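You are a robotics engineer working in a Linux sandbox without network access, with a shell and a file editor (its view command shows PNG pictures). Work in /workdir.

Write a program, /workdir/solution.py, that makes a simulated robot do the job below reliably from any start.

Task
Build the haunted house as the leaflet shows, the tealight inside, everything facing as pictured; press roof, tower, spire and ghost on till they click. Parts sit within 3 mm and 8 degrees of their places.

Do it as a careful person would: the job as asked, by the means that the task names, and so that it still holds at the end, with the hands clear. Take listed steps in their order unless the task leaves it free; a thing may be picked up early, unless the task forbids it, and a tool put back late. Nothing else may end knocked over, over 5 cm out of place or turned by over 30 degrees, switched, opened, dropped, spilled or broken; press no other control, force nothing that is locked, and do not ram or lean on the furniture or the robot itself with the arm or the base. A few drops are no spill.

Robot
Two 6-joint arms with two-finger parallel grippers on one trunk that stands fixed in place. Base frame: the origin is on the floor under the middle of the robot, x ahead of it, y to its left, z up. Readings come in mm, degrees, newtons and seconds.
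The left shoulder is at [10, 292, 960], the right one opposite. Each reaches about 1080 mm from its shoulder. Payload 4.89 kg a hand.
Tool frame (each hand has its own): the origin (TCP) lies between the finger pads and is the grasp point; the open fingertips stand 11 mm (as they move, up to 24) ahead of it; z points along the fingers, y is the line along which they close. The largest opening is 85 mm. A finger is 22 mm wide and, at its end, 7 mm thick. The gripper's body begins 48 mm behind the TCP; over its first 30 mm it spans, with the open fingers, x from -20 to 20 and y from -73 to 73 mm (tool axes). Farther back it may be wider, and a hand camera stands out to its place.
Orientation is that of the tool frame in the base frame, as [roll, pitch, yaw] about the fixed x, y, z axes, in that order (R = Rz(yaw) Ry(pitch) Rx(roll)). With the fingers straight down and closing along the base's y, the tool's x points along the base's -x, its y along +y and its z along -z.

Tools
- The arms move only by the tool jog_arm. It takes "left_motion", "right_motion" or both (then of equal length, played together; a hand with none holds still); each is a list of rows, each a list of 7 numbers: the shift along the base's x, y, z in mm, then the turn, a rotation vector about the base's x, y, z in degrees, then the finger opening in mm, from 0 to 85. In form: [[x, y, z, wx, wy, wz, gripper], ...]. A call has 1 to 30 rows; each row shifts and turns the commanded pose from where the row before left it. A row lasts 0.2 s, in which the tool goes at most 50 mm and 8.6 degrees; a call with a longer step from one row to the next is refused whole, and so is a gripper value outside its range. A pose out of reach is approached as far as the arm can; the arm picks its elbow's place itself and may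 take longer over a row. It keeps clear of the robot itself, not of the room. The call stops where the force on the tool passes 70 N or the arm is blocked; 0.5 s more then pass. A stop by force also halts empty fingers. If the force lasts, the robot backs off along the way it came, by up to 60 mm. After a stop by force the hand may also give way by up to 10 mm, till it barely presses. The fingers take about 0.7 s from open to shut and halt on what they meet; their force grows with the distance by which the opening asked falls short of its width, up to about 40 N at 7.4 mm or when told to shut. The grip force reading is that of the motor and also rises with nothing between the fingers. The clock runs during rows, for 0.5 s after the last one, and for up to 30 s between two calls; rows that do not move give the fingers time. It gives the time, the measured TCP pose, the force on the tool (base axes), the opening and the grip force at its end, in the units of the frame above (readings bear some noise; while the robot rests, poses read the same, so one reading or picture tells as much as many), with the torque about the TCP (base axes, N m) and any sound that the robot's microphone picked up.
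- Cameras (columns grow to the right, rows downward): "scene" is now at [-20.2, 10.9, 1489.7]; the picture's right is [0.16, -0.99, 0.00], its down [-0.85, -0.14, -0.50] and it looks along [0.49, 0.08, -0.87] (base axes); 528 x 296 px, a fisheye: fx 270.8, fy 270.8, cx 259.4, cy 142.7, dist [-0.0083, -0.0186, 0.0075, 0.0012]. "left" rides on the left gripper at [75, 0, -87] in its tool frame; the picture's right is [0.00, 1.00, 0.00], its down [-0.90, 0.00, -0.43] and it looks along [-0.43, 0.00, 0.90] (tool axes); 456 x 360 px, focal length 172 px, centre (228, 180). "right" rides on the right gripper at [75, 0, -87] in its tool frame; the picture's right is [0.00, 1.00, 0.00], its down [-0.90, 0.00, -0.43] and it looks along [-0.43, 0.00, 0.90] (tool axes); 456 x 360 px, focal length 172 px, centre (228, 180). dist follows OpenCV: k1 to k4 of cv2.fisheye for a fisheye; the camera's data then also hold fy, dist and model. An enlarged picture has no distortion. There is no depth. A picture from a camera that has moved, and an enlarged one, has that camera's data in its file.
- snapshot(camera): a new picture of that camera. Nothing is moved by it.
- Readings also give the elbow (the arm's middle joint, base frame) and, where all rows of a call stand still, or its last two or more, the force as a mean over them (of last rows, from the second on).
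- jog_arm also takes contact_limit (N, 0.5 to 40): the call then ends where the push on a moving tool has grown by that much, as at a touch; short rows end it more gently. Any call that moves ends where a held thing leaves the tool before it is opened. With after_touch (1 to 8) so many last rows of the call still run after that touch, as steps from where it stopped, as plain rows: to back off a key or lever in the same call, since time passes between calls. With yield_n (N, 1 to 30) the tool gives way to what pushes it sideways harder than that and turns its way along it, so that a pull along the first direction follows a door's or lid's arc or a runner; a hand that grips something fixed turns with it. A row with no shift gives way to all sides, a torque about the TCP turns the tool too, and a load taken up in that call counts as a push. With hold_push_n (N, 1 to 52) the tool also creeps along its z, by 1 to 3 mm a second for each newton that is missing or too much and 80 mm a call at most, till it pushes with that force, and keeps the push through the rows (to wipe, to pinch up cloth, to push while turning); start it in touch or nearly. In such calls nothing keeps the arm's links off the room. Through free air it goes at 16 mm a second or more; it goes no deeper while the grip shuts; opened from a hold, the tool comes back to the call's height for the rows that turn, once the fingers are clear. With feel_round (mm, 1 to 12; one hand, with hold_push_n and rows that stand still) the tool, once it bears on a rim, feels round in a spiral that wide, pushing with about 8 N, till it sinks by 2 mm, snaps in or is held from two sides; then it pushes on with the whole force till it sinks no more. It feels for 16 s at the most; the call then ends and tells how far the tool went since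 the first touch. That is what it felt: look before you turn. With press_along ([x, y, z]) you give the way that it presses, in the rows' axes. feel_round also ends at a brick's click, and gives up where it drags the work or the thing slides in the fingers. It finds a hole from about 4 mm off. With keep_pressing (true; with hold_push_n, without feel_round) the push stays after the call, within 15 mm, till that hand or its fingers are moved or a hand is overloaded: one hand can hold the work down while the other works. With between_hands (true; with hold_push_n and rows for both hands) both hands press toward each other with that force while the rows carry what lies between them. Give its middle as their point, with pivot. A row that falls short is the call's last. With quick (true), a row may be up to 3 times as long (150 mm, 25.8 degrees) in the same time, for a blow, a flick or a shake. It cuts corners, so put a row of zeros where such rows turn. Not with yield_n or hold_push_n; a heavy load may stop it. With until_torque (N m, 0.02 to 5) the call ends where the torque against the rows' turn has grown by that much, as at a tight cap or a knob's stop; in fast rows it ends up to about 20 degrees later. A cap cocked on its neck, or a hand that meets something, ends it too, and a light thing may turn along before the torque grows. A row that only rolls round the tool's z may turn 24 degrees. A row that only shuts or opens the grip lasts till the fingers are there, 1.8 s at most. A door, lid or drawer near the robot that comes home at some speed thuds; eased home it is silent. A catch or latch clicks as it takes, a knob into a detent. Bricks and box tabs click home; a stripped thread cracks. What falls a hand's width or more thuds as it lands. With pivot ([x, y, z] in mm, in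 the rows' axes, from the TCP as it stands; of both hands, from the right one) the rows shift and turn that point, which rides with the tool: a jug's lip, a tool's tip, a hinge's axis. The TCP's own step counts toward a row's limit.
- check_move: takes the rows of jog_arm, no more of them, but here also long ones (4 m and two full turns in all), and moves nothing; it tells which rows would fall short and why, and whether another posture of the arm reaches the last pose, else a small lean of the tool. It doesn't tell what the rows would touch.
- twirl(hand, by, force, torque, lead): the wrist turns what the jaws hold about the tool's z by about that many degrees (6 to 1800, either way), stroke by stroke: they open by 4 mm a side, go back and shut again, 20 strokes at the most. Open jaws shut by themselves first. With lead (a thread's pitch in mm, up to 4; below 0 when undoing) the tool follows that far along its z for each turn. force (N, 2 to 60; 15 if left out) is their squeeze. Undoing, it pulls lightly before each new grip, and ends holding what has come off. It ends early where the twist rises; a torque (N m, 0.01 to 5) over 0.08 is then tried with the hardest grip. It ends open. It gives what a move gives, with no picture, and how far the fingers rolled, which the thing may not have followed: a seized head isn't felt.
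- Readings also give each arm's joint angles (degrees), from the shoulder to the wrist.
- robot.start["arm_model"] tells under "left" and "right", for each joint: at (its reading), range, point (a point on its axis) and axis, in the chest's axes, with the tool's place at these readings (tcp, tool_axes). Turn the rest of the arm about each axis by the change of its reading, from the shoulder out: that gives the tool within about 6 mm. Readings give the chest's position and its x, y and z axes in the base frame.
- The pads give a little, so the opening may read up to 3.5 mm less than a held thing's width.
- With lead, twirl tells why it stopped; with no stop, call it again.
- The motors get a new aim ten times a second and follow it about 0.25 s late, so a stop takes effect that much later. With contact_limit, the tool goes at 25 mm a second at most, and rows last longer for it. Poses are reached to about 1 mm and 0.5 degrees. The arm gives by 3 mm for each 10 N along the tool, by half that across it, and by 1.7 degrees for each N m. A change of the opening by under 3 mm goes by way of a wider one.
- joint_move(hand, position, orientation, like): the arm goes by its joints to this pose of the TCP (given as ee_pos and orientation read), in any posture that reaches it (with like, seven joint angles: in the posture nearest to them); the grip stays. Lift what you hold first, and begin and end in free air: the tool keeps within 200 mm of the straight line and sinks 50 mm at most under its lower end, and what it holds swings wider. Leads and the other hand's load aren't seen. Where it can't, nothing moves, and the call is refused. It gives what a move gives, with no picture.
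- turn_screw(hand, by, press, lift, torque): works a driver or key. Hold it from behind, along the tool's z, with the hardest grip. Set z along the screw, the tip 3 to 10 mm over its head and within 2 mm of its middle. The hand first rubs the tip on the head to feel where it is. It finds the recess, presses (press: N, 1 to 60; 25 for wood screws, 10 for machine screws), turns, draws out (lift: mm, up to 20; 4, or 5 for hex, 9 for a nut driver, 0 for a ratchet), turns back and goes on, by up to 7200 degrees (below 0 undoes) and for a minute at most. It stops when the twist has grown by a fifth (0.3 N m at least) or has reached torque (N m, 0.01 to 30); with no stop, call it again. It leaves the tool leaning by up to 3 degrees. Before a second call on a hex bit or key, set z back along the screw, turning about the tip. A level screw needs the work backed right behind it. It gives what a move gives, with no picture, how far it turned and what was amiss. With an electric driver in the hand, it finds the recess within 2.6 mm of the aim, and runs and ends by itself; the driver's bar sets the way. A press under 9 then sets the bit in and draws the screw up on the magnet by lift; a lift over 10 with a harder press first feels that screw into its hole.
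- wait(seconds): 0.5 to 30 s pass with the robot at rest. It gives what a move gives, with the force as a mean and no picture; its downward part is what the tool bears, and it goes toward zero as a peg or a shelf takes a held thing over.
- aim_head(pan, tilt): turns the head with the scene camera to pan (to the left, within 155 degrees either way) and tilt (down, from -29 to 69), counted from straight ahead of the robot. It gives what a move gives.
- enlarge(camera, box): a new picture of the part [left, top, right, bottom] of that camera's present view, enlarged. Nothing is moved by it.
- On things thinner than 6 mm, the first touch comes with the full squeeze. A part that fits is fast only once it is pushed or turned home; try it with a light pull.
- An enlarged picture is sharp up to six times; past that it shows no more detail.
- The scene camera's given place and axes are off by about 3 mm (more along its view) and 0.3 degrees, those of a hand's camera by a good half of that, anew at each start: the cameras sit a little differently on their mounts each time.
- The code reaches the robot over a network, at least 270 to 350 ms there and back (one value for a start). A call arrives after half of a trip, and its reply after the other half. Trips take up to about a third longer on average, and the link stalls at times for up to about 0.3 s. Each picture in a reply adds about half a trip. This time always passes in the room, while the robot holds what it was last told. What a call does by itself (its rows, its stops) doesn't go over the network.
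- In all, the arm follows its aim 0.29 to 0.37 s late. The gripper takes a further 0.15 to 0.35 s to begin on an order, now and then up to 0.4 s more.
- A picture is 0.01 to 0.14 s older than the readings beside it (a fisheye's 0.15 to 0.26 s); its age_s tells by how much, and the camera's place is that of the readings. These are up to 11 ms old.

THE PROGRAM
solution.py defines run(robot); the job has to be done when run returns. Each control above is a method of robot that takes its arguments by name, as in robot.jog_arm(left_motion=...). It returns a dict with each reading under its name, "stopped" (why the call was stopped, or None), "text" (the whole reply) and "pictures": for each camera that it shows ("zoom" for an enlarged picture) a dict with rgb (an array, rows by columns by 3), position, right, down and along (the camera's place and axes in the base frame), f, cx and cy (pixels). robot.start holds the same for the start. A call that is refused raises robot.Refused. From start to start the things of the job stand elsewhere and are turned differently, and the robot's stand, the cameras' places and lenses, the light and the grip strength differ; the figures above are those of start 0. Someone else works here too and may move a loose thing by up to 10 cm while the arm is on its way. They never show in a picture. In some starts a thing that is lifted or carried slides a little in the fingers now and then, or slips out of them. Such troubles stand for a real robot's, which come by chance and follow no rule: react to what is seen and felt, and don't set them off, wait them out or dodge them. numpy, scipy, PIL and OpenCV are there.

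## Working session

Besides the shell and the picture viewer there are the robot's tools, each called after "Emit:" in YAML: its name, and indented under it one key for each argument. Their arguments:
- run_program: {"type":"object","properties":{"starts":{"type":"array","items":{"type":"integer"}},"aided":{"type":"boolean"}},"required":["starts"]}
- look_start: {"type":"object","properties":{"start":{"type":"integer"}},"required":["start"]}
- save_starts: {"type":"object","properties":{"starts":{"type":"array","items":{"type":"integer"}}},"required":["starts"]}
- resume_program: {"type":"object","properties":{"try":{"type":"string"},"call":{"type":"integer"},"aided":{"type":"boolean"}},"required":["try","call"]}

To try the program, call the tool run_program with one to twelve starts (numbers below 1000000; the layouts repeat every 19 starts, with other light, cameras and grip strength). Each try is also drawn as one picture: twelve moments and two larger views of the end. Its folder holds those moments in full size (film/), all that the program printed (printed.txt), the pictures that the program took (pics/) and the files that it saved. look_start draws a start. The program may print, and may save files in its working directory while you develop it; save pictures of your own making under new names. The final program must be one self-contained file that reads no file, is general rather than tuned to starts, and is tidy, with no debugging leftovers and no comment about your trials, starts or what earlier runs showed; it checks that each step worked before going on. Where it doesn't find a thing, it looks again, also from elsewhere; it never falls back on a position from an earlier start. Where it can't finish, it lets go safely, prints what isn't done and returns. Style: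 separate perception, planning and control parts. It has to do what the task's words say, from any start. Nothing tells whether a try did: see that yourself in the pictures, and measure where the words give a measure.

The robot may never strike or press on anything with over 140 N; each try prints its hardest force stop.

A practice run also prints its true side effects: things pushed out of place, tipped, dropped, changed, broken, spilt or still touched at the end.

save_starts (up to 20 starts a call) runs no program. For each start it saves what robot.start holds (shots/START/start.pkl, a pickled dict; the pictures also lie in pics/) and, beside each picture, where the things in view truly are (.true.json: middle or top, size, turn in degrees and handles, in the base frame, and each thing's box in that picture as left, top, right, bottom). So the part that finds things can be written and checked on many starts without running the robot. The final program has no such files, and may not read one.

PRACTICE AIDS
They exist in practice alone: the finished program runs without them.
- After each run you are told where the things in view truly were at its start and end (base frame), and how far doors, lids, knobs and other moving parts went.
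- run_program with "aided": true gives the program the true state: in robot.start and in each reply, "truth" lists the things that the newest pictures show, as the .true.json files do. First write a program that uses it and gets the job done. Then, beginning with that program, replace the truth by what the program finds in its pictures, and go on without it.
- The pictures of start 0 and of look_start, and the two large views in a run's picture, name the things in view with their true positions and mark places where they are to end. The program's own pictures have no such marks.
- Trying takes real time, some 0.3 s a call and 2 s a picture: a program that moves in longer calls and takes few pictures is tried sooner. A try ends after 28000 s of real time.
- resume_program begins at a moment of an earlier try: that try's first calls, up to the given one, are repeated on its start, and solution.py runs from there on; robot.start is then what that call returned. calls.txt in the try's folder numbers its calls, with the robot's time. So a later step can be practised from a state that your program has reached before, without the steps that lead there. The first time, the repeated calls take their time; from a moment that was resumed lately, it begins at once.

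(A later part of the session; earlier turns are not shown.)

```bash
cd /workdir && cat src/d_plan.py
```

```text
# ======================================================================================
# Planning
# ======================================================================================


class Reach:
    """Where an arm's links lie for a pose of its tool."""

    def __init__(self, start, side):
        model = start["arm_model"][side]
        joints = np.array(model["point"]) + start["chest position"]
        tcp, along = np.add(model["tcp"], start["chest position"]), np.array(model["tool_axes"][2])
        sideways = np.array(model["axis"][1])
        self.shoulder = joints[0]
        self.upper_arm, self.forearm = (norm(np.cross(joints[b] - joints[a], sideways)) for a, b in ((1, 3), (3, 4)))
        self.offset, self.wrist_offset = ((joints[5] - joints[i]) @ sideways for i in (0, 4))
        self.hand_length = (tcp - joints[5]) @ along
        self.wrist_link = norm(tcp - self.hand_length * along - joints[5])

    def bearing(self, tool):
        """The direction of the plane in which the arm folds."""
        x, y, _ = apply(tool, [0, 0, -self.hand_length]) - self.shoulder
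        return np.degrees(np.arctan2(y, x) - np.arcsin(np.clip(self.offset / np.hypot(x, y), -1, 1)))

    def split(self, tool):
        """The tool's position, its lean as a rotation vector, and its heading within the wrist's range."""
        lean = unit(np.cross([0, 0, -1], tool[:3, 2])) * tilt_of(tool @ DOWN)
        bearing = self.bearing(tool)
        return np.r_[tool[:3, 3], lean[:2], bearing + wrap(yaw_of(turn(*-lean) @ tool @ DOWN) - bearing)]

    def between(self, start, goal, fractions):
        a, b = self.split(start), self.split(goal)
        return [tool_pose(*(a + t * (b - a))) for t in fractions]

    def length(self, start, goal, shift, angle):
        """How many steps of that shift and angle the way takes."""
        change = self.split(goal) - self.split(start)
        return max(norm(change[:3]) / shift, (norm(change[3:5]) + abs(change[5])) / angle)

    def effort(self, tool):
        """Grows as the tool leans and as the wrist turns away from the middle of its range."""
        return tilt_of(tool @ DOWN) / 10 + (abs(self.split(tool)[5] - self.bearing(tool)) / 120) ** 2

    def links(self, tool):
        """Middles and radii of balls that cover wrist and forearm; None if the pose is out of reach."""
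        out, sideways, up = frame(yaw=self.bearing(tool))[:3, :3].T
        along = tool[:3, 2]
        wrist = apply(tool, [0, 0, -self.hand_length])
        link = unit(np.cross(along, sideways))
        knuckle = wrist - self.wrist_link * link
        end = knuckle - self.wrist_offset * sideways
        ahead, above = (end - self.shoulder) @ out, (end - self.shoulder) @ up
        span = np.hypot(ahead, above)
        roll = np.degrees(np.arccos(np.clip(-link @ tool[:3, 0], -1, 1)))
        if np.hypot(ahead, 0.7 * above) < 160 or span > 0.975 * (self.upper_arm + self.forearm) or roll > 165:
            return None
        rise = np.arctan2(above, ahead) + np.arccos((span ** 2 + self.upper_arm ** 2 - self.forearm ** 2)
                                                    / (2 * span * self.upper_arm))
        elbow = self.shoulder + self.upper_arm * (np.cos(rise) * out + np.sin(rise) * up)
        middles = np.r_[np.linspace(end - 26 * sideways, knuckle + 15 * sideways, 5), np.linspace(end, elbow, 9),
                        np.linspace(knuckle - 15 * link, wrist + 15 * link, 4),
                        np.linspace(wrist - 20 * along, wrist + 90 * along, 4)]
        return middles, np.r_[np.full(5, 43), np.linspace(45, 60, 9), np.full(8, 43)]


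def tool_pose(x, y, z, lean_x=0.0, lean_y=0.0, heading=0.0):
    return frame(x, y, z) @ turn(lean_x, lean_y) @ frame(yaw=heading) @ DOWN


Grasp = namedtuple("Grasp", "tool width opening")
Plan = namedtuple("Plan", "grasp goal final", defaults=[False])     # final: the goal is the part's seat


class Planner:
    """Chooses grasps, places, viewpoints and ways that keep hand and arm off everything else."""

    FINAL_LEAN, MOST_LEAN = 21, 66
    PITCHES = (0, 10, -10, 20, -20, 30, -30, 38, -38, 45, -45, 55, -55, 65, -65)
    PAD_SPOTS = ((0, 3), (7, 5), (-7, 5), (9, 2.5), (-9, 2.5), (10, 1.2), (-10, 1.2))   # across, and back from the tip

    def __init__(self, reach, scene):
        self.reach, self.scene = reach, scene

    def clearance(self, tool, opening, obstacles, load=np.zeros((0, 3)), floor=0.3):
        links = self.reach.links(tool)
        points = apply(tool, np.r_[hand_points(round(opening)), load])
        if links is None or points[:, 2].min() < self.scene.bench.height + floor:
            return -np.inf
        return room_around(points, obstacles, most=room_around(links[0], obstacles, links[1] + 8))

    def crowding(self, grasp, obstacles):
        """A cost for how near the hand comes to other things on its way down to a grasp."""
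        least = self.clearance(grasp.tool, grasp.width, obstacles, floor=0.2)
        for height in (0, 30, 70):
            if least > 0.2:
                least = min(least, self.clearance(raised(grasp.tool, height), grasp.opening, obstacles, floor=0.2))
        stretched = self.reach.links(raised(grasp.tool, 170)) is None
        return np.inf if least <= 0.2 else 4 * max(0, 1 - least / 10) ** 2 + 4 * max(0, 3 - least) + 5 * stretched

    def grasps(self, thing, most_lean):
        """Ways to grip the thing as it lies, with a cost each, the cheapest first."""
        pose, found = thing.pose, []
        if thing.name in ROUND and tilt_of(pose) > 20:
            level = pose[:3, :3].T @ np.cross(pose[:3, 2], [0, 0, 1])
            pose = pose @ frame(yaw=np.degrees(np.arctan2(level[1], level[0])))
        for number, pinch in enumerate(thing.kind.pinches):
            for sign, pitch in itertools.product((1, -1), self.PITCHES):
                across = sign * pose[:3, :3] @ pinch.axis
                along = unit(across[2] * across - [0, 0, 1])
                tool = frame(*apply(pose, pinch.centre))
                tool[:3, :3] = np.c_[np.cross(across, along), across, along]
                if abs(across[2]) > 0.9 or tilt_of((tool := tool @ turn(y=pitch)) @ DOWN) > most_lean:
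                    continue
                cost = self.reach.effort(tool) + (number > 0 and "wall" in thing.name) * (1 + number / 4)
                for rank, (x, back) in enumerate(((0, pinch.depth),) + self.PAD_SPOTS):
                    shifted = tool @ frame(-x, 0, back - fingertip(pinch.width))
                    for tight, spare in enumerate((17, 9)):
                        grasp = Grasp(shifted, pinch.width, min(OPEN, pinch.width + spare))
                        found.append((cost + 0.8 * ((rank + 1) // 2) + 2 * tight, grasp))
        return sorted(found, key=lambda pair: pair[0])

    def fits_round(self, grasp, thing):
        """Whether nothing but the pads meets the thing."""
        return all(room_around(apply(raised(grasp.tool, height), hand_points(round(opening))), [thing]) > least
                   for opening, height, least in ((grasp.width + 3, 0, 0.1), (grasp.opening, 0, 1.5),
                                                  (grasp.opening, 15, 1.5)))

    def best_plan(self, thing, grasps, goal_groups, most_lean, loaded):
        """The cheapest pair of a grasp and a goal. The goals of a group differ only in place and yaw."""
        obstacles, best, least, known = self.scene.obstacles(thing), None, np.inf, {}

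        def crowding_at(grasp, tool):
            key = (*tool.round(2).flat, grasp.opening)
            if key not in known:
                known[key] = self.crowding(grasp._replace(tool=tool), obstacles)
            return known[key]

        for cost, grasp in grasps:
            if cost + goal_groups[0][0] >= least:
                break
            hold, at_start = inv(thing.pose) @ grasp.tool, None
            for goal_cost, goals in goal_groups:
                tips = [[x, y * grasp.width, fingertip(grasp.width)] for x in (-11, 11) for y in (-0.5, 0.5)]
                lowest = min(apply(tool, tips)[:, 2].min() for tool in (grasp.tool, goals[0] @ hold))
                if (cost + goal_cost >= least or lowest < self.scene.bench.height + 0.2
                        or tilt_of(goals[0] @ hold @ DOWN) > most_lean):
                    continue
                if at_start is None:
                    at_start = 0 if loaded else crowding_at(grasp, grasp.tool)
                    if not loaded and np.isfinite(at_start) and not self.fits_round(grasp, thing):
                        at_start = np.inf
                if cost + at_start + goal_cost >= least:
                    continue
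                for effort, _, goal in sorted((self.reach.effort(goal @ hold) + 0.02 * i, i, goal)
                                              for i, goal in enumerate(goals))[:40]:
                    total = cost + at_start + goal_cost + effort
                    if total < least:
                        total += crowding_at(grasp, goal @ hold)
                    if total < least:
                        best, least = Plan(grasp, goal), total
        return best

    def to_seat(self, thing, seat):
        """A plan that takes the part straight to its seat, or None.

        A wall that has to be held aslant is let go part of the way down its slots.
        """
        goals = [self.scene.base.pose @ seat @ frame(yaw=spin) for spin in range(0, 360, thing.kind.spin)]
        grasps = self.grasps(thing, self.MOST_LEAN)
        straight = [(cost, grasp) for cost, grasp in grasps
                    if cost < 8 and tilt_of(inv(thing.pose) @ grasp.tool @ DOWN) < self.FINAL_LEAN]
        plan = self.best_plan(thing, straight, [(0, goals)], self.FINAL_LEAN, False)
        if plan is None and "wall" in thing.name:
            groups = [(short / 10, [raised(goal, short) for goal in goals]) for short in (25, 35, 45)]
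            plan = self.best_plan(thing, grasps, groups, self.MOST_LEAN, False)
        return plan and plan._replace(final=True)

    def free_spots(self, thing):
        """Places on the mat with room around them, the best first."""
        bench, things = self.scene.bench, self.scene.obstacles(thing)
        spots = [np.r_[bench.middle + (x, y), bench.height + 2] for x in range(-140, 141, 35) for y in range(-140, 211, 35)]
        rooms = [min(room_around(spot[None], things, most=110), spot[0] - 340) for spot in spots]
        order = np.argsort([0.08 * norm(spot - thing.middle) - room for spot, room in zip(spots, rooms)])
        chosen = []
        for i in order:
            if rooms[i] > thing.radius + 10 and all(norm(spots[i] - other) > 60 for other in chosen):
                chosen.append(spots[i])
        return chosen[:4]

    def to_mat(self, thing, grasp=None):
        """A plan that sets the part on a free spot, as nearly upright as a grasp (or that one) allows.

        A part that has to stay lying gets its top towards the robot, where the hand has room to right it.
        """
        spots, tilt, rights = self.free_spots(thing), tilt_of(thing.pose), thing.kind.rights
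        righting = unit(np.cross(thing.pose[:3, 2], [0, 0, 1]))
        groups = []
        for rest in sorted({0, *(angle for angle in (rights, 90, tilt) if 5 < angle <= tilt)}) if spots else ():
            turned = turn(*righting * (tilt - rest)) @ thing.pose
            turned[:3, 3] = 0
            x, y, _ = apply(turned, thing.centre)
            lying = frame(-x, -y, self.scene.bench.height - thing.at(turned).vertices[:, 2].min()) @ turned
            goals = [frame(*spot[:2], 0, yaw) @ lying for spot in spots for yaw in range(0, 360, 30)]
            if rights < rest < 170:
                goals = [goal for goal in goals if unit(goal[:2, 2])[0] < -0.7]
            groups.append((0 if rest == 0 else 8 + rest / 8 + 10 * (rest > rights), goals))
        grasps = [(0, grasp)] if grasp else self.grasps(thing, self.MOST_LEAN)
        return self.best_plan(thing, grasps, groups, self.MOST_LEAN, bool(grasp)) if groups else None

    def plan(self, thing, seat):
        """A plan to the seat if one is given and can be reached, else to the mat."""
        return seat is not None and self.to_seat(thing, seat) or self.to_mat(thing)

    def hover(self, thing, grasp):
        """A pose over a grasp from which the camera sees the thing between the open fingers."""
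        lowest = apply(grasp.tool, hand_points(round(OPEN)))[:, 2].min()
        first = max(thing.vertices[:, 2].max() + 22 - lowest, 45)
        poses = [raised(grasp.tool, first + extra) for extra in range(0, 150, 15)]
        return next((pose for pose in poses if self.clearance(pose, OPEN, self.scene.obstacles()) > 6), poses[0])

    def viewpoint(self, start, point, distance, slant, avoid=(), gaze=20, headings=range(-150, 151, 30), target=None):
        """A tool pose whose camera sees the point from about slant off the vertical, not along the avoided rays.

        gaze is the angle by which the camera's ray is turned from the tool's axis towards the fingers.
        """
        ray = np.array([-np.sin(np.radians(gaze)), 0, np.cos(np.radians(gaze))])
        leans = [(0, 0)] + [tuple(lean[:2]) for size in (15, 30) for lean in ring(size, 0, 8)]
        options = []
        for lean, heading in itertools.product(leans, headings):
            turned = tool_pose(0, 0, 0, *lean, heading)
            tool = frame(*point) @ turned @ frame(*(-distance * ray - CAMERA_MOUNT[:3, 3]))
            sight = turned[:3, :3] @ ray
            alike = sum(max(0, 1 - norm(sight - other) / 0.65) for other in avoid)
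            options.append((0.5 * self.reach.effort(tool) + abs(np.degrees(np.arccos(-sight[2])) - slant) / 8
                            + 10 * alike + 0.04 * self.reach.length(start, tool, 40, 8), len(options), tool))
        obstacles = self.scene.obstacles()
        for hiding in (self.scene.things(target), []):
            for _, _, tool in sorted(options):
                eye = apply(tool, CAMERA_MOUNT[:3, 3])
                if (room_around(np.linspace(point, eye, 40)[3:], hiding) > 4
                        and self.clearance(tool, OPEN, obstacles, floor=25) > 12):
                    return tool
        return None

    def route(self, start, goal, opening, held=None):
        """Waypoints from above start to above goal, as low as the things between them allow; None if there is no way."""
        obstacles = self.scene.obstacles(held)
        load = apply(inv(start) @ held.pose, held.shape.skin(8.0)) if held else np.zeros((0, 3))

        def room(pose, floor=1.0):
            return self.clearance(pose, opening, obstacles, load, floor)

        def clear(a, b, margin):
            fractions = sorted(np.linspace(0, 1, int(self.reach.length(a, b, 15, 6)) + 2), key=lambda t: abs(t - 0.5))
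            return all(room(pose, margin) > margin for pose in self.reach.between(a, b, fractions))

        def towards_hub(pose, margin):
            ways = [raised(pose, rise) for rise in range(0, 280, 40)]
            margin = min(margin, max(map(room, ways)) - 1)
            return next((way for way in ways if clear(way, hub, margin)), None)

        bench = self.scene.bench
        hub = tool_pose(np.clip(bench.middle[0], 560, 700), bench.middle[1] + 40, bench.height + 290)
        for margin in (12, 5, 1):
            for level in np.arange(min(start[2, 3], goal[2, 3]), max(bench.height + 330, start[2, 3] + 80), 20):
                a, b = (raised(pose, max(0, level - pose[2, 3])) for pose in (start, goal))
                if clear(a, b, margin):
                    return [a, b]
            a, b = towards_hub(start, margin), towards_hub(goal, margin)
            if a is not None and b is not None:
                return [a, hub, b]
        return None
```

```bash
cd /workdir && cat src/e_control.py
```

```text
# ======================================================================================
# Control
# ======================================================================================


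class Setback(Exception):
    """A step went otherwise than planned; the table has to be looked over before going on."""


class Arm:
    """Moves one tool to absolute poses, keeping track of the pose that the robot was told."""

    def __init__(self, robot, side):
        self.robot, self.side, self.reading = robot, side, robot.start
        self.reach = Reach(robot.start, side)
        self.aim, self.opening = self.pose, OPEN
        self.clicked = False

    @property
    def pose(self):
        pose = frame(*self.reading[self.side + "_ee_pos"])
        pose[:3, :3] = Rotation.from_euler("xyz", self.reading[self.side + "_orientation"], degrees=True).as_matrix()
        return pose

    @property
    def width(self):
        return float(self.reading[self.side + "_gripper_width"])

    def jog(self, steps, **options):
        """Plays the steps with the present opening; tells whether they ended at a touch that was asked for."""
        rows = [[*map(float, step), float(self.opening)] for step in steps]
        self.reading = self.robot.jog_arm(**{self.side + "_motion": rows}, **options)
        text, stopped = self.reading["text"], self.reading["stopped"]
        self.clicked |= bool(re.search("heard:.*(snap|click)", text))
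        if stopped and "left the tool" not in stopped and ("as much as was asked" in stopped or "feel_round" in options):
            return True
        if stopped or "out of reach" in text:
            self.aim = self.pose
            raise Setback(stopped or "a pose was out of reach")
        return False

    def move(self, goal, speed=40.0, via=(), **options):
        """Goes to the goal, gently at both ends, with at most speed mm in a row."""
        waypoints = [self.aim, *via, goal]
        marks = np.cumsum([0] + [self.reach.length(a, b, speed, 7.0) for a, b in zip(waypoints, waypoints[1:])])
        count = max(1, int(np.ceil(1.3 * marks[-1])) + (marks[-1] > 0.5))
        middles = np.arange(count) + 0.5
        way = np.cumsum(np.minimum(1, np.minimum(middles, count - middles) / max(1, 0.22 * count)))
        columns = [np.interp(way / way[-1] * marks[-1], marks, column)
                   for column in zip(*map(self.reach.split, waypoints))]
        poses = [self.aim] + [tool_pose(*values) for values in zip(*columns)] + [goal]
        steps = [np.r_[b[:3, 3] - a[:3, 3], untwist(b @ inv(a))[3:]] for a, b in zip(poses, poses[1:])]
        self.aim = goal
        return any(self.jog(steps[i:i + 30], **options) for i in range(0, len(steps), 30))

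    def feel(self, rise, force, speed=4.0):
        """Goes straight up or down till the push has grown by force; tells whether it has."""
        touched = self.move(raised(self.aim, rise), speed, contact_limit=force)
        if touched:
            self.aim = raised(self.aim, self.pose[2, 3] - self.aim[2, 3])
        return touched

    def lower(self, goal):
        """Goes over the goal and straight down to it; tells whether something has stopped it on the way."""
        self.move(raised(goal, self.aim[2, 3] - goal[2, 3]))
        return self.feel(goal[2, 3] - self.aim[2, 3], 5, 5)

    def feel_round(self, force):
        """Searches in a small spiral for the hole that the held part bears on the rim of."""
        self.jog(np.zeros((4, 6)), hold_push_n=force, feel_round=4, press_along=[0, 0, -1])
        self.aim = self.pose

    def grip(self, opening):
        self.opening = opening
        self.jog(np.zeros((1, 6)))

    def align(self, goal, point, within=0.35):
        """Nudges the tool till a point that rides with it is over its goal, in spite of the joints' friction."""
        local = apply(inv(goal), point)
        for gain in (0.4, 0.6, 0.6, 0.6, 0.6, 0.6):
            miss, turned = point - apply(self.pose, local), untwist(goal @ inv(self.pose))[3:]
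            if norm(miss[:2]) < within and abs(miss[2]) < 1.0 and norm(turned) < 0.6:
                break
            aim = turn(*gain * turned) @ self.aim
            aim[:3, 3] = self.aim[:3, 3] + gain * (goal[:3, 3] - self.pose[:3, 3])
            self.move(aim)


class Worker:
    """Moves the right hand about the table and finds the things on it with the hand's camera."""

    def __init__(self, robot):
        self.robot, self.arm, self.scene = robot, Arm(robot, "right"), Scene()
        self.planner = Planner(self.arm.reach, self.scene)
        self.correction = np.eye(4)     # from the camera's given pose to its true one
        self.held = None

    def travel(self, goal, descend=True):
        """Goes up, across and, unless told not to, down to the goal."""
        arm = self.arm
        if self.held is None and arm.opening != OPEN:
            arm.grip(OPEN)
        route = self.planner.route(arm.aim, goal, arm.width if self.held else OPEN, self.held)
        if route is None:
            raise Setback("there is no clear way")
        for *via, waypoint in (route[:1], route[1:], [goal])[:3 if descend else 2]:
            if via or arm.reach.length(arm.aim, waypoint, 0.5, 0.2) > 1:
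                arm.move(waypoint, 25 if self.held else 40, via)

    def picture(self, box, occluders=()):
        reply = self.robot.enlarge(camera="right", box=[int(round(value)) for value in box])
        fingers = Thing("fingers", self.arm.pose, finger_shape(self.arm.width))
        return View(reply["pictures"]["zoom"], self.correction, [*occluders, fingers])

    def look(self, points, occluders, margin):
        """An enlarged view of the points and of margin mm around them."""
        camera = self.robot.start["pictures"]["right"]
        size = np.array(camera["rgb"].shape[1::-1])
        local = apply(inv(self.arm.pose @ CAMERA_MOUNT), points)
        pixels = [camera["cx"], camera["cy"]] + camera["f"] * local[:, :2] / np.maximum(local[:, 2:], 20)
        span = np.ptp(pixels, axis=0) + 2 * margin * camera["f"] / max(local[:, 2].mean(), 20)
        half = np.clip((span / size).max(), 1 / 6, 1) * size / 2
        middle = np.clip((pixels.min(0) + pixels.max(0)) / 2, half, size - half)
        return self.picture(np.r_[middle - half, middle + half], occluders)

    def wide_view(self):
        return self.picture([0, 0, *self.robot.start["pictures"]["right"]["rgb"].shape[1::-1]])

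    def look_at(self, thing, margin=12):
        return self.look(thing.vertices, self.scene.things(thing), margin)

    def views_of(self, point, size, distance, slant, count, target=None):
        """Views of what lies within size of the point, each from another side."""
        rays = []
        for _ in range(count):
            tool = self.planner.viewpoint(self.arm.aim, point, distance, slant, rays, target=target)
            if tool is not None:
                self.travel(tool)
                view = self.look(point[None], self.scene.things(target), size)
                rays.append(unit(point - view.eye))
                yield view

    def overview(self, offsets, heading=0):
        """Wide views from above, of points at these offsets from the mat's middle."""
        bench, views = self.scene.bench, []
        width, height = self.robot.start["pictures"]["right"]["rgb"].shape[1::-1]
        for offset in offsets:
            point = np.r_[bench.middle + offset, bench.height]
            tool = self.planner.viewpoint(self.arm.aim, point, 430, 0, gaze=0, headings=[heading])
            if tool is not None:
                self.travel(tool)
                views.append(self.picture([width / 4, 0, 3 * width / 4, height / 2]))
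        return views

    def survey(self, round_number):
        """Views of the whole work area; each round looks from other places."""
        if round_number % 2 == 0:
            return self.overview([(-100, 130), (-100, -120), (115, -120), (115, 130)])
        return self.overview([(-40, 240), (40, 20), (-40, -180), (150, -100), (150, 150)], -90)

    def evidences(self, views, without=None, detail=1.2):
        return [Evidence(view, self.scene.bench, self.scene.things(without), detail) for view in views]

    def explore(self):
        """Finds the mat, the base, the rack and the loose parts, and calibrates the camera."""
        scene, bench = self.scene, self.scene.bench
        if not any(bench.find_mat(self.overview([offset])) for offset in ((0, 0), (-170, 60), (150, 100), (0, 280))):
            raise Setback("the mat is not in sight")
        for round_number in range(3):
            views = self.survey(round_number)
            scene.base, scene.rack, scene.loose = None, None, []
            bench.find_mat(views)
            bench.find_leaflet(views)
            match, base = find_standing(self.evidences(views), Thing("base", np.eye(4)), bench.height)
            scene.base = base if match > 0.35 else None
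            if scene.base and (rack := find_rack(self.evidences(views), bench.height)):
                break
        else:
            raise Setback("the base or the rack is not in sight")
        scene.rack, *scene.loose = rack
        scene.lost = [Thing(name, np.eye(4)) for name in ("roof", "spire", "tower", "tealight", "ghost")]
        for thing in list(scene.lost):
            match, found = find_standing(self.evidences(views), thing, bench.height)
            if match > 0.4:
                scene.settle(thing, found.pose)
        bench.find_clutter(views, scene.things())
        self.calibrate()
        self.seek_lost(views)

    def calibrate(self):
        """Measures the base, the table's height and how the camera sits on its mount."""
        scene = self.scene
        views = list(self.views_of(apply(scene.base.pose, [0, 0, 25]), 105, 250, 22, 5, scene.base))
        if len(views) < 3:
            raise Setback("the base cannot be seen from enough sides")
        pose, _ = measure_resting(views[0], scene.base)
        pose, share = fit(views, scene.base.shape, pose, (3, 3, 3, 0, 0, 3), camera_spread=(3, 3, 3, 0.3, 0.3, 0.3),
                          reaches=(3, 3, 2, 2, 1.5, 1, 1, 0.7, 0.5))
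        if share < 0.7 or min(fit([view], scene.base.shape, pose, (0,) * 6, reaches=[1])[1] for view in views) < 0.55:
            raise Setback("the views of the base disagree")
        self.correction = inv(views[0].given) @ views[0].pose
        for thing in scene.things():
            thing.pose = raised(thing.pose, pose[2, 3] - scene.bench.height)
        scene.base.pose, scene.bench.height = pose, pose[2, 3]

    def review(self):
        """Looks the table over again and finds what has moved."""
        scene = self.scene
        for round_number in range(3):
            views = self.survey(round_number)
            self.find_house(views)
            for thing in list(scene.loose):
                in_rack = scene.rack.shape.distance(apply(inv(scene.rack.pose), thing.pose[None, :3, 3]))[0] < 0
                if not in_rack and max(e.match(thing) for e in self.evidences(views, thing)) < 0.1:
                    scene.lose(thing)
            self.seek_lost(views)
            if not scene.lost:
                return

    def find_house(self, views):
        """Follows the base, with what is built on it, if it has been moved."""
        scene = self.scene
        house = merged("base", scene.house(), scene.base.pose)
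        evidences = [Evidence(view, scene.bench, [scene.rack]) for view in views]
        match, found = find_standing(evidences, house, scene.bench.height)
        if match > max(evidence.match(house) for evidence in evidences) + 0.15:
            scene.place_house(found.pose)

    def seek_lost(self, views):
        """Takes a close look wherever the views show the colour of a lost part, first near its last place."""
        scene = self.scene
        for thing in list(scene.lost):
            evidences, visited = self.evidences(views), []
            spots = [(strength / (1 + norm(point - thing.middle) / 250), point) for evidence in evidences
                     for strength, point in evidence.spots(thing, scene.bench.height + 15)]
            for _, point in sorted(spots, key=lambda spot: -spot[0]):
                if thing in scene.lost and len(visited) < 3 and all(norm(point - other) > 45 for other in visited):
                    visited.append(point)
                    self.examine(thing, point)

    def examine(self, thing, point):
        """Looks for the part near the point from three sides, and notes how it stands or lies."""
        scene = self.scene
        views = list(self.views_of(point, thing.radius + 45, 260, 24, 3))
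        evidences = self.evidences(views, detail=36 / thing.radius)
        options = []
        for resting, (_, found) in ((True, find_standing(evidences, thing, scene.bench.height)),
                                    (False, find_lying(evidences, thing, point[2]))):
            if found is not thing:
                pose, share = measure_anywhere(views, found, resting)
                match = np.mean([evidence.match(thing.at(pose)) for evidence in evidences])
                if share > 0.45 and match > 0.1 and scene.has_room_for(thing.at(pose)):
                    options.append((share + match + 0.1 * resting, pose))
        if options:
            scene.settle(thing, max(options, key=lambda option: option[0])[1])

    def measure(self, thing, view, off):
        """Corrects the pose of a resting part; one that isn't there is lost."""
        pose, share = measure_resting(view, thing, off)
        if share < 0.45:
            self.scene.lose(thing)
            raise Setback(f"the {thing.name} is not where it was")
        thing.pose = pose

    def find_face(self, ghost):
        """Looks at the ghost from one side after another; tells whether its face has shown."""
        votes = np.zeros(7)
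        for view in self.views_of(ghost.middle, 35, 170, 38, 6, ghost):
            before = ghost.pose
            self.measure(ghost, view, 8)
            lobes = round(yaw_of(inv(before) @ ghost.pose) / (360 / 7))
            votes = np.roll(votes, -lobes) + face_votes(self.evidences([view], ghost, 5.0)[0], ghost)
            if votes.max() > max(12, 2 * np.sort(votes)[-2]):
                ghost.pose = ghost.pose @ frame(yaw=votes.argmax() * 360 / 7)
                return True
        return False


class Builder(Worker):
    """Picks the parts up and fits them, checking each step."""

    def __init__(self, robot):
        super().__init__(robot)
        self.grasp = None       # the grasp last made or tried
        self.sighting = None    # the held part's pose in the camera's frame
        self.last = None        # the part last worked on
        self.explored = False

    def approach(self, thing, seat):
        """Plans from a close view of the part, and brings the open hand over it."""
        if plan := self.planner.plan(thing, seat):
            self.travel(self.planner.hover(thing, plan.grasp))
        for view in [self.look_at(thing, 20)] if plan else self.views_of(thing.middle, thing.radius + 15, 200, 20, 1):
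            self.measure(thing, view, 8)
        plan = self.planner.plan(thing, seat)
        if plan is None:
            self.scene.lose(thing)
            raise Setback(f"the {thing.name} cannot be gripped where it lies")
        self.travel(self.planner.hover(thing, plan.grasp))
        return plan

    def take_hold(self, thing, grasp):
        """Goes down round the part, looks once more, and shuts the fingers."""
        arm, self.grasp = self.arm, grasp
        arm.opening, arm.clicked = grasp.opening, False
        blocked, expected = arm.lower(raised(grasp.tool, 2)), thing.middle
        if not blocked:
            self.measure(thing, self.look_at(thing), 3)
        if blocked or norm(thing.middle - expected) > 2.5:
            self.scene.lose(thing)
            raise Setback(f"the {thing.name} is not between the fingers")
        tool = frame(*(thing.middle - expected)) @ grasp.tool
        arm.move(tool)
        arm.align(tool, apply(tool, [0, 0, fingertip(grasp.width)]), 0.8)
        arm.grip(0)
        arm.jog(np.zeros((2, 6)))
        if not self.gripping():
            self.scene.lose(thing)
            raise Setback(f"the fingers missed the {thing.name}")
        view = self.look_at(thing)
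        pose, share = fit([view], thing.shape, thing.pose, (1, 1, 0, 0, 0, 1.5), frame(*thing.middle))
        thing.pose = pose if share > 0.5 else thing.pose
        self.held, self.sighting = thing, inv(view.pose) @ thing.pose

    def gripping(self):
        return 0.6 * self.grasp.width < self.arm.width < self.grasp.width + 5

    def held_pose(self):
        return self.arm.pose @ CAMERA_MOUNT @ self.correction @ self.sighting

    def measure_hold(self):
        """Looks how the part sits in the fingers now; gives its pose in the tool's frame."""
        arm, thing = self.arm, self.held
        if not self.gripping():
            raise Setback(f"the {thing.name} has slipped out")
        thing.pose = self.held_pose()
        view = self.look_at(thing, 14)
        thing.pose = view.pose @ self.sighting
        thing.pose, _ = measure_held(view, thing, arm.pose @ frame(z=fingertip(arm.width) - 6))
        self.sighting = inv(view.pose) @ thing.pose
        return inv(arm.pose) @ thing.pose

    def measure_base(self):
        """Corrects the base's pose; tells whether it was where it had been."""
        base = self.scene.base
        for off in (4, 8):
            pose, share = measure_resting(self.look_at(base, 8), base, off)
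            if share > 0.55:
                self.scene.place_house(pose)
                return off == 4
            self.find_house([self.wide_view()])
        raise Setback("the base is not where it was")

    def carry(self, goal, height):
        """Takes the held part to a place at least that high over a goal."""
        arm = self.arm
        arm.move(raised(arm.aim, 6), 4)
        self.held.pose = self.held_pose()
        self.travel(raised(goal, height) @ inv(self.held.pose) @ arm.pose, descend=False)
        self.held.pose = self.held_pose()

    def release(self):
        """Opens the fingers and draws the hand up out of the way."""
        arm = self.arm
        arm.grip(self.grasp.opening)
        arm.jog(np.zeros((1, 6)))
        self.held = None
        self.withdraw()

    def withdraw(self):
        arm = self.arm
        for rise in range(70, 200, 20):
            if self.planner.clearance(raised(arm.pose, rise), OPEN, self.scene.obstacles()) > 6:
                break
        else:
            rise = 70
        arm.move(raised(arm.aim, rise), 12)
        if norm(arm.pose[:3, 3] - arm.aim[:3, 3]) > 3:
            arm.aim = arm.pose
        arm.grip(OPEN)

    def set_down(self, goal):
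        """Puts the held part on the mat."""
        arm, thing = self.arm, self.held
        self.carry(goal, 20)
        if not arm.lower(raised(goal, 6) @ inv(self.measure_hold())):
            arm.feel(-14, 3, 1.5)
        thing.pose = goal
        self.release()
        if tilt_of(goal) > 5:
            self.scene.lose(thing)
            self.examine(thing, thing.middle)

    def line_up(self, seat, short):
        """Brings the held part just over its seat, going by fresh views of both."""
        arm, scene, thing = self.arm, self.scene, self.held
        entry = thing.kind.entry
        for _ in range(5):
            beside, above, turned = thing.offset(scene.base.pose @ seat)
            if beside > 8 or turned > 8 or above < entry + 6:
                self.carry(scene.base.pose @ seat, entry + 18)
            hold = self.measure_hold()
            if not self.measure_base():
                continue
            goal = scene.base.pose @ seat
            tool = goal @ inv(hold)
            if self.planner.clearance(raised(tool, short), self.grasp.opening, scene.obstacles(thing)) < 0.2:
                raise Setback(f"the hand has no room to fit the {thing.name} as it holds it")
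            close = thing.offset(goal)[1] < entry + 35
            if arm.lower(raised(tool, entry + (4 if close else 18))):
                raise Setback(f"something is in the way of the {thing.name}")
            if close:
                return arm.align(raised(tool, entry + 4), apply(goal, [0, 0, entry + 4]))
            thing.pose = self.held_pose()
        raise Setback("the base does not stay in place")

    def press_home(self, goal, short=0.0, search=False):
        """Pushes the held part down into its seat, or to that far short of it; tells whether it is in."""
        arm, thing = self.arm, self.held

        def gap():
            thing.pose = self.held_pose()
            return thing.offset(goal)[1] - short

        arm.feel(-gap() - (0 if short else 5), 5, 3)
        if search and not arm.clicked and gap() > 0 and not thing.has_entered(goal):
            arm.feel_round(10)
        for force in (14, 28) if thing.kind.clicks else (8,):
            if not arm.clicked and (gap() > 1 or thing.kind.clicks) and thing.has_entered(goal):
                arm.feel(-max(gap(), 0) - (0 if short else 12), force, 1.5)
        if arm.clicked and gap() > 1:       # the hand gives way after a touch, and may have raised the house
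            arm.move(raised(arm.aim, -gap()), 2)
        if thing.kind.clicks and not arm.clicked:
            self.measure_hold()
        return arm.clicked or gap() < 1.5 or not thing.kind.clicks and thing.has_entered(goal)

    def insert(self, seat, short):
        """Takes the held part to its seat and presses it home, or to that far short of it."""
        arm, scene, thing = self.arm, self.scene, self.held
        for attempt in range(5):
            self.line_up(seat, short)
            goal = scene.base.pose @ seat
            if self.press_home(goal, short, search=attempt > 0 or thing.kind.clicks):
                return
            arm.move(raised(arm.aim, thing.kind.entry + 18 - thing.offset(goal)[1]), 6)
            arm.aim, thing.pose = arm.pose, self.held_pose()
        raise Setback(f"the {thing.name} does not go into its seat")

    def check_seats(self, parts):
        """Looks whether the parts sit in their seats, if need be from other sides; one that doesn't is lost."""
        self.measure_base()
        overall = self.look(np.concatenate([part.vertices for part in parts]), [], 12)
        for part in parts:
            overall.occluders[:-1] = self.scene.things(part)
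            others = self.views_of(part.middle, part.radius + 10, 200, 30, 2, part)
            if not any(is_there(view, part) for view in itertools.chain([overall], others)):
                self.scene.lose(part)
                raise Setback(f"the {part.name} is not in its seat")

    def fit_part(self):
        """One attempt at the leaflet's next step; tells whether its part is fitted."""
        scene = self.scene
        step = scene.open_steps()[0]
        name, seat = LEAFLET[step]
        goal = scene.base.pose @ seat
        parts = [part for part in scene.loose if part.name == name]
        if not parts:
            raise Setback(f"no {name} is in sight")
        thing = min(parts, key=lambda part: (not part.has_entered(goal), part is not self.last, -part.middle[0]))
        self.last, entered = thing, thing.has_entered(goal)
        if thing.kind.clicks or not thing.sits(goal):
            facing_known = name != "ghost" or entered or tilt_of(thing.pose) < 5 and self.find_face(thing)
            plan = self.approach(thing, seat if facing_known else None)
            self.take_hold(thing, plan.grasp)
            if entered:
                self.press_home(goal)
            elif plan.final:
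                short = round(plan.goal[2, 3] - goal[2, 3])
                self.insert(inv(scene.base.pose) @ raised(plan.goal, -short), short)
            else:
                self.set_down(plan.goal)
                return False
            self.release()
        scene.seat(thing, step)
        self.check_seats([thing] if thing.kind.clicks else list(scene.seated.values()))
        return True

    def let_go(self):
        """Frees the hand safely: a part still in it goes onto the mat, unless it has clicked into the house."""
        arm, thing = self.arm, self.held
        if thing and self.gripping() and not arm.clicked:
            hold = self.measure_hold()
            plan = self.planner.to_mat(thing, self.grasp._replace(tool=thing.pose @ inv(hold)))
            if plan:
                return self.set_down(plan.goal)
            arm.feel(self.scene.bench.height - thing.vertices[:, 2].min(), 4)
        if thing:
            self.scene.lose(thing)
        if arm.opening != OPEN:
            self.release()

    def persist(self, action, attempts):
        """Repeats the action till it tells of success, putting things in order after each setback."""
        troubled = False
        for _ in range(attempts):
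            try:
                if troubled:
                    self.let_go()
                    if self.explored:
                        self.review()
                troubled = False
                if action():
                    return True
            except (Setback, self.robot.Refused) as setback:
                print("setback:", setback)
                troubled = True
        return False

    def build(self):
        """Follows the leaflet; gives the names of the parts that are not fitted."""
        self.explored = self.persist(lambda: self.explore() or True, 3)
        for _ in range(2 * len(LEAFLET) if self.explored else 0):
            if not self.scene.open_steps() or not self.persist(self.fit_part, 14):
                break
        self.persist(self.stand_clear, 2)
        return [LEAFLET[step][0] for step in self.scene.open_steps()]

    def stand_clear(self):
        self.let_go()
        self.travel(tool_pose(520, self.scene.bench.middle[1] + 40, self.scene.bench.height + 340))
        return True


def run(robot):
    Arm(robot, "left").move(tool_pose(450, 400, 1080))
    missing = Builder(robot).build()
    print("not fitted: " + ", ".join(missing) if missing else "the haunted house is built")
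```

```bash
cd /workdir && cat dev/debug.py dev/sab.py dev/t13b.py dev/ed.py dev/lg.py
```

```text
# ---- development only ----
import time as _time, traceback as _tb
_LOG = open("log.txt", "w")
def say(*a):
    print(*[np.round(x, 2).tolist() if isinstance(x, (np.ndarray, float, np.floating)) else x for x in a], file=_LOG, flush=True)
_S = {"n": 0, "t": 0, "truth": []}
def _pose(p):
    return f"[{p[0,3]:.1f} {p[1,3]:.1f} {p[2,3]:.1f} yaw {yaw_of(p):.1f} tilt {tilt_of(p):.1f}]"
def _truth(name, near=None):
    ts = [t for t in _S["truth"] if name.split()[0] in t["name"] and (name != "tower" or "spire" not in t["name"])]
    if near is not None and ts: ts = [min(ts, key=lambda t: norm(np.array(t["centre"]) - near))]
    return [(t["centre"], t["yaw"], t["tilt"]) for t in ts]
def _draw(view, shape, pose, name):
    im = (255 * (view.rgb / 255.) ** 0.7).astype(np.uint8)
    for u in view.pixels(view.edge_points(shape, pose)[0]):
        cv2.circle(im, tuple(int(round(x)) for x in u * 8), 6, (255, 0, 0), -1, cv2.LINE_AA, 3)
    _S["n"] += 1
    cv2.imwrite(f"ov{_S['n']:03d}_{name.replace(' ', '_')}.jpg", im[..., ::-1])
    return f"ov{_S['n']:03d}"
def _wrap(owner, name, after=None, before=None):
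    get = owner.get if isinstance(owner, dict) else lambda n: getattr(owner, n)
    f = get(name)
    def g(*a, **k):
        if before: before(*a, **k)
        t = _time.process_time()
        r = f(*a, **k)
        _S["dt"] = _time.process_time() - t
        if after: after(r, *a, **k)
        return r
    owner.__setitem__(name, g) if isinstance(owner, dict) else setattr(owner, name, g)
_jog = Arm.jog
def _j(self, steps, **o):
    try:
        return _jog(self, steps, **o)
    finally:
        r = self.reading; _S["t"] = r["t"]; _S["truth"] = r.get("truth", [])
        extra = [l[:150] for l in r["text"].split("\n") if not l.startswith(("left_", "right_", "t:", "chest", "head", "right joints", "left joints")) and "as much as was asked" not in l]
        if extra or o or r["stopped"]:
            say("    jog", r["t"], o, _pose(self.pose @ DOWN), r[self.side + "_wrist_force"], self.width, "TOUCH" if r["stopped"] else "", extra)
Arm.jog = _j
_G = globals()
_wrap(Worker, "picture", lambda r, s, *a, **k: None)
_wrap(_G, "measure_resting", lambda r, v, t, *a: say("  rest", t.name, _pose(r[0]), "share", r[1], "moved", apply(r[0], t.centre) - t.middle, wrap(yaw_of(r[0]) - yaw_of(t.pose)), _draw(v, t.shape, r[0], t.name), _truth(t.name, t.middle)))
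_wrap(_G, "measure_held", lambda r, v, t, p: say("  held", t.name, "share", r[1], "slid", untwist(inv(p) @ r[0] @ inv(t.pose) @ p), _draw(v, t.shape, r[0], "held_" + t.name), apply(r[0], t.centre), _truth(t.name, t.middle)))
_wrap(_G, "find_standing", lambda r, e, t, f: say("  standing", t.name, r[0], _pose(r[1].pose), f"{_S['dt']:.1f}s"))
_wrap(_G, "find_lying", lambda r, e, t, f: say("  lying", t.name, r[0], _pose(r[1].pose), r[1].middle, f"{_S['dt']:.1f}s", [_draw(x.view, t.shape, r[1].pose, "lying") for x in e], _truth(t.name, r[1].middle)))
_wrap(_G, "measure_anywhere", lambda r, v, t, rs: say("  anywhere", rs, _pose(r[0]), "share", r[1], _draw(v[0], t.shape, r[0], "any")))
_wrap(_G, "face_votes", lambda r, e, g: say("  face", r))
def _fit(r, views, shape, pose, spread, *a, **k):
    who = _tb.extract_stack()[-3].name
    if who in ("calibrate", "take_hold", "is_there"):
        say("  fit", who, _pose(r[0]), "share", r[1], "change", untwist(inv(pose) @ r[0]), _draw(views[0], shape, r[0], who))
_wrap(_G, "fit", _fit)
def _plan(kind):
    def f(r, s, t, *a):
        say("  plan", kind, t.name, f"{_S['dt']:.1f}s", r and ("tool", s.reach.split(r.grasp.tool).round(), r.grasp.width, r.grasp.opening, "to", s.reach.split(r.goal @ inv(t.pose) @ r.grasp.tool).round(), "tilt", round(tilt_of(r.goal)), "z", round(r.goal[2, 3])))
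    return f
_wrap(Planner, "to_seat", _plan("seat")); _wrap(Planner, "to_mat", _plan("mat"))
_wrap(Planner, "route", lambda r, s, a, b, o, h=None: (r is None or _S["dt"] > 3 or h) and say("  route", f"{_S['dt']:.1f}s", r and [p[:3, 3].round().tolist() for p in r]))
_wrap(Worker, "calibrate", lambda r, s: say("calibrated", untwist(s.correction), "mat", s.scene.bench.middle, s.scene.bench.height, "leaflet", _pose(s.scene.bench.leaflet), "clutter", len(s.scene.bench.clutter)))
_wrap(Builder, "fit_part", None, lambda s: say("=====", LEAFLET[s.scene.open_steps()[0]][0], _S["t"]))
_wrap(Worker, "review", None, lambda s: say("== review", _S["t"], [t.name for t in s.scene.lost]))
_wrap(Worker, "examine", lambda r, s, t, p: say("  examined", t.name, p, t in s.scene.loose and _pose(t.pose)))
_wrap(Builder, "release", None, lambda s: say("  release clicked", s.arm.clicked, s.held and _truth(s.held.name, s.held.middle)))
_align = Arm.align
def _al(self, goal, point, *a):
    _align(self, goal, point, *a)
    say("    aligned", point - apply(self.pose, apply(inv(goal), point)), untwist(goal @ inv(self.pose))[3:])
Arm.align = _al
_si = Setback.__init__
def _sb(self, *a):
    _si(self, *a); say("!!! SETBACK", _S["t"], *a)
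Setback.__init__ = _sb
_run = run
def run(robot):
    _run(robot)
    T = {}
    for cam in ("right", "scene"):
        for t in robot.snapshot(camera=cam).get("truth", []): T[(t["name"], tuple(t["centre"]))] = t
    b = [t for t in T.values() if t["name"] == "house base"]
    if not b: return
    B = frame(*b[0]["centre"][:2], 740, b[0]["yaw"]); bad = []
    for (n, seat), tn, h in zip(LEAFLET, ["battery tealight"] + 3 * ["window wall"] + ["door wall", "house roof", "house tower", "tower spire", "yard ghost"], [17, 35, 35, 35, 35, 28, 22, 30, 21]):
        c = apply(B @ seat, [0, 0, h]); ts = [t for t in T.values() if t["name"] == tn]
        t = min(ts, key=lambda t: norm(c - t["centre"])) if ts else None
        dy = t and wrap(t["yaw"] - yaw_of(B @ seat), KINDS[n].spin) * (KINDS[n].spin > 15)
        if not t or norm(c - t["centre"]) > 2.5 or abs(dy) > 6 or t["tilt"] > 4: bad.append((n, t and (np.round(t["centre"] - c).tolist(), round(dy), t["tilt"])))
    print("CHECK", bad or "ok"); say("CHECK", bad or "ok")

# ---- development only: drops each part once, somewhere on its way ----
_dropped = set(); _carry = Builder.carry
def _sab(self, goal, height):
    step = self.scene.open_steps()[0]
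    if step not in _dropped and step in SAB:
        _dropped.add(step); arm = self.arm
        rng = np.random.default_rng(int(abs(goal[0, 3] * 100)) + step)
        self.held.pose = self.held_pose()
        route = self.planner.route(arm.aim, raised(goal, height) @ inv(self.held.pose) @ arm.pose, arm.width, self.held)
        arm.move(route[0], 25); f = rng.uniform(0.2, 0.85)
        poses = arm.reach.between(route[0], route[1], np.linspace(0, 1, int(arm.reach.length(route[0], route[1], 25, 7)) + 3))
        n = max(2, int(f * len(poses))); poses = poses[:n + 1]
        rows = [[*(b[:3, 3] - a[:3, 3]), *untwist(b @ inv(a))[3:], 0.0] for a, b in zip(poses, poses[1:])][:30]
        for row in rows[-3:]: row[6] = min(85.0, self.grasp.width + 12.0)
        arm.reading = self.robot.jog_arm(right_motion=[[float(x) for x in r] for r in rows]); arm.aim = arm.pose; arm.grip(0)
        raise Setback(f"TEST drop {self.held.name} at {f:.2f}")
    _carry(self, goal, height)
Builder.carry = _sab
SAB = range(9)
from t4 import *
COM={'tealight':10,'roof':20,'tower':19,'spire':13,'ghost':17,'window wall':35,'door wall':35}
def settle(th,pose):
    """drop onto the table: tip over hull facets till stable"""
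    V=th.shape.vertices(); com=np.array([0,0,COM[th.name]]); H=ConvexHull(V)
    d=pose[:3,:3].T@[0,0,-1.]
    for _ in range(4000):
        v=V[np.argmax(V@d)]-com; g=v-(v@d)*d; d=unit(d-0.004*unit(g))
    n=H.equations[np.argmax(H.equations[:,:3]@d),:3]
    w=pose[:3,:3]@n; ax=np.cross(w,[0,0,-1]); ang=np.degrees(np.arccos(np.clip(-w[2],-1,1)))
    c=apply(pose,com); P=frame(*c)@turn(*unit(ax)*ang)@frame(*-c)@pose
    return raised(P,740-th.at(P).vertices[:,2].min())
if __name__=='__main__':
  for seed in range(int(sys.argv[1]),int(sys.argv[2])):
    rng=np.random.default_rng(seed); s=seed%19; sc,pl=scene_of(s); ST=eval(sys.argv[3]) if len(sys.argv)>3 else [0,1,3,4,5,6,7,8,2]; step=ST[seed%len(ST)]
    for i in range(step+1):
        th=max((t for t in sc.loose if t.name==LEAFLET[i][0]),key=lambda t:t.middle[0])
        if i<step: sc.seat(th,i)
    a,b=th.middle,apply(sc.base.pose@LEAFLET[step][1],[0,0,0])
    while True:
        P=np.eye(4); P[:3,:3]=Rotation.random(random_state=rng).as_matrix(); P[:3,3]=a+rng.random()*(b-a)+rng.normal(0,35,3)
        th.pose=settle(th,P)
        if tilt_of(th.pose)>20 and room_around(apply(th.pose,th.shape.skin(8)),sc.obstacles(th))>0.5 and sc.bench.in_reach(th.middle): break
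    room=room_around(apply(th.pose,th.shape.skin(8)),sc.obstacles(th))
    o=f'{seed} L{s} {th.name} tilt {tilt_of(th.pose):.0f} at {(th.middle[:2]-sc.bench.middle).round()} room {room:.0f}:'; t0=time.time()
    for k in range(5):
        p=pl.plan(th,LEAFLET[step][1] if th.name!='ghost' or tilt_of(th.pose)<5 else None)
        if not p: o+=' FAIL'; break
        if p.final: o+=f' ok {tilt_of(p.grasp.tool@DOWN):.0f}>{tilt_of(p.goal@inv(th.pose)@p.grasp.tool@DOWN):.0f} z{p.goal[2,3]:.0f}'; break
        T2=p.goal@inv(th.pose)@p.grasp.tool
        o+=f' ({tilt_of(p.grasp.tool@DOWN):.0f}>{tilt_of(T2@DOWN):.0f} rest {tilt_of(p.goal):.0f}'
        old=th.pose; th.pose=raised(old,6)
        o+=')' if pl.route(raised(p.grasp.tool,6),raised(T2,20),p.grasp.width,th) else ' NOROUTE)'
        th.pose=settle(th,p.goal); o+=f' @{th.middle[:2].round()} top {th.pose[:2,2].round(1)} room {room_around(th.middle[None],sc.obstacles(th),most=200):.0f}'
    else: o+=' LOOP'
    print(o,f'{time.time()-t0:.0f}s',flush=True)
def sub(path, old, new, count=1):
    s = open(path).read()
    assert s.count(old) >= 1, (path, old)
    assert count != 1 or s.count(old) == 1, (path, old, s.count(old))
    open(path, 'w').write(s.replace(old, new))
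def between(path, first, last, new):
    s = open(path).read()
    a = s.index(first); b = s.index(last, a) if last else len(s)
    open(path, 'w').write(s[:a] + new + s[b:])
A, B, C, D, E = (f'/workdir/src/{n}.py' for n in ('a_geometry', 'b_fit', 'c_colour', 'd_plan', 'e_control'))
G = '/workdir/dev/debug.py'
import sys,re
# lg.py RUN [from_t] [to_t]
L=open(f'/workdir/runs/{sys.argv[1]}/log.txt').read().split('\n')
a=float(sys.argv[2]) if len(sys.argv)>2 else 0; b=float(sys.argv[3]) if len(sys.argv)>3 else 1e9
t=0
for l in L:
    m=re.search(r'(?:jog|SETBACK|review|===== [a-z ]+) (\d+\.\d+)',l)
    if m: t=float(m.group(1))
    if a<=t<=b:
        l=l.replace('array','').replace("'contact_limit'",'cl').replace(' the commanded pose is now the measured one','').replace('(right hand)','')
        l=re.sub(r'\s+',' ',l); l=re.sub(r'(\d)\.([,\]])',r'\1\2',l); l=re.sub(r'-?\b0\.0\b','0',l); l=l.replace(', ',' ').replace("'",'').replace(' tilt 0]',']')
        print(l[:210])
```

```bash
cd /workdir/dev && cat t4.py && export OMP_NUM_THREADS=1 OPENBLAS_NUM_THREADS=1 && (timeout 500 python3 t13b.py 122 123 1,2,3,4 & timeout 500 python3 t13b.py 136 137 1,2,3,4; wait)
```

```text
from lab import *
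import time
globals().update({k:v for k,v in source('a_geometry.py','b_fit.py','c_colour.py','d_plan.py').items() if k!='__name__'})
def scene_of(s):
    T=truth(s); w=[t for t in T if t['name']=='door wall'][0]['centre']
    sc=Scene(); sc.bench=Bench((w[0]+33,w[1]-164)); sc.bench.leaflet=sc.bench.leaflet@frame(20)
    P=frame(*w[:2],743,-90); sc.rack=Thing('rack',P,RACK); sc.loose=[Thing(n,P@p) for n,p in RACK_WALLS]
    for t in T:
        n=NAMES.get(t['name'])
        if n and 'wall' not in n:
            th=Thing(n,frame(*t['centre'][:2],740,t['yaw']))
            if n=='base': sc.base=th
            else: sc.loose.append(th)
    sc.bench.clutter=[Thing('clutter',frame(*w[:2],740),box_shape((35,175),(110,260),(0,78))),Thing('clutter',frame(*w[:2],740),box_shape((-72,-36),(143,190),(0,42)))]
    R=Reach(pickle.load(open(f'/workdir/shots/{s}/start.pkl','rb')),'right')
    return sc,Planner(R,sc)
if __name__=='__main__':
  for s in map(int,sys.argv[1:]):
    sc,pl=scene_of(s); o=f'{s}:'; t0=time.time()
    for name,seat in LEAFLET:
        th=max((t for t in sc.loose if t.name==name),key=lambda t:t.middle[0])
        for k in range(3):
            t1=time.time(); p=pl.to_seat(th,seat); fin=bool(p); p=p or pl.to_mat(th)
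            if not p: o+=f' {name} FAIL'; break
            ob=sc.obstacles(th); T2=p.goal@inv(th.pose)@p.grasp.tool
            c1=pl.clearance(p.grasp.tool,p.grasp.opening,ob); c2=pl.clearance(T2,p.grasp.opening,ob)
            th2=th.pose; th.pose=raised(th.pose,6); rt=pl.route(raised(p.grasp.tool,6),raised(T2,th.kind.entry+18 if fin else 20),p.grasp.width,th)
            lean=tilt_of(p.grasp.tool@DOWN)
            if lean>1 or not fin or min(c1,c2)<5 or not rt or len(rt)>2 or time.time()-t1>4: o+=f' {name}{"" if fin else "*"}(lean {lean:.0f} c {c1:.0f}/{c2:.0f} o{p.grasp.opening-p.grasp.width:.0f} {len(rt) if rt else "NOROUTE"} {time.time()-t1:.0f}s)'
            th.pose=p.goal
            if fin: break
        sc.seat(th,sc.open_steps()[0])
    print(o,round(time.time()-t0),flush=True)
122 L8 window wall tilt 90 at [26. 86.] room 12: (0>0 rest 90) @[ 432. -457.] top [-0.9 -0.5] room 95 (0>0 rest 90) @[ 432. -457.] top [-0.9  0.5] room 95 (0>0 rest 90) @[ 432. -457.] top [-0.9  0.5] room 95 (0>0 rest 90) @[ 432. -457.] top [-0.9  0.5] room 95 (0>0 rest 90) @[ 432. -457.] top [-0.9  0.5] room 95 LOOP 10s
136 L3 window wall tilt 90 at [121.  78.] room 4: (0>0 rest 90) @[ 432. -392.] top [-0.9 -0.5] room 87 (0>0 rest 90) @[ 432. -392.] top [-0.9  0.5] room 87 (0>0 rest 90) @[ 432. -392.] top [-0.9  0.5] room 87 (0>0 rest 90) @[ 432. -392.] top [-0.9  0.5] room 87 (0>0 rest 90) @[ 432. -392.] top [-0.9  0.5] room 87 LOOP 10s
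```

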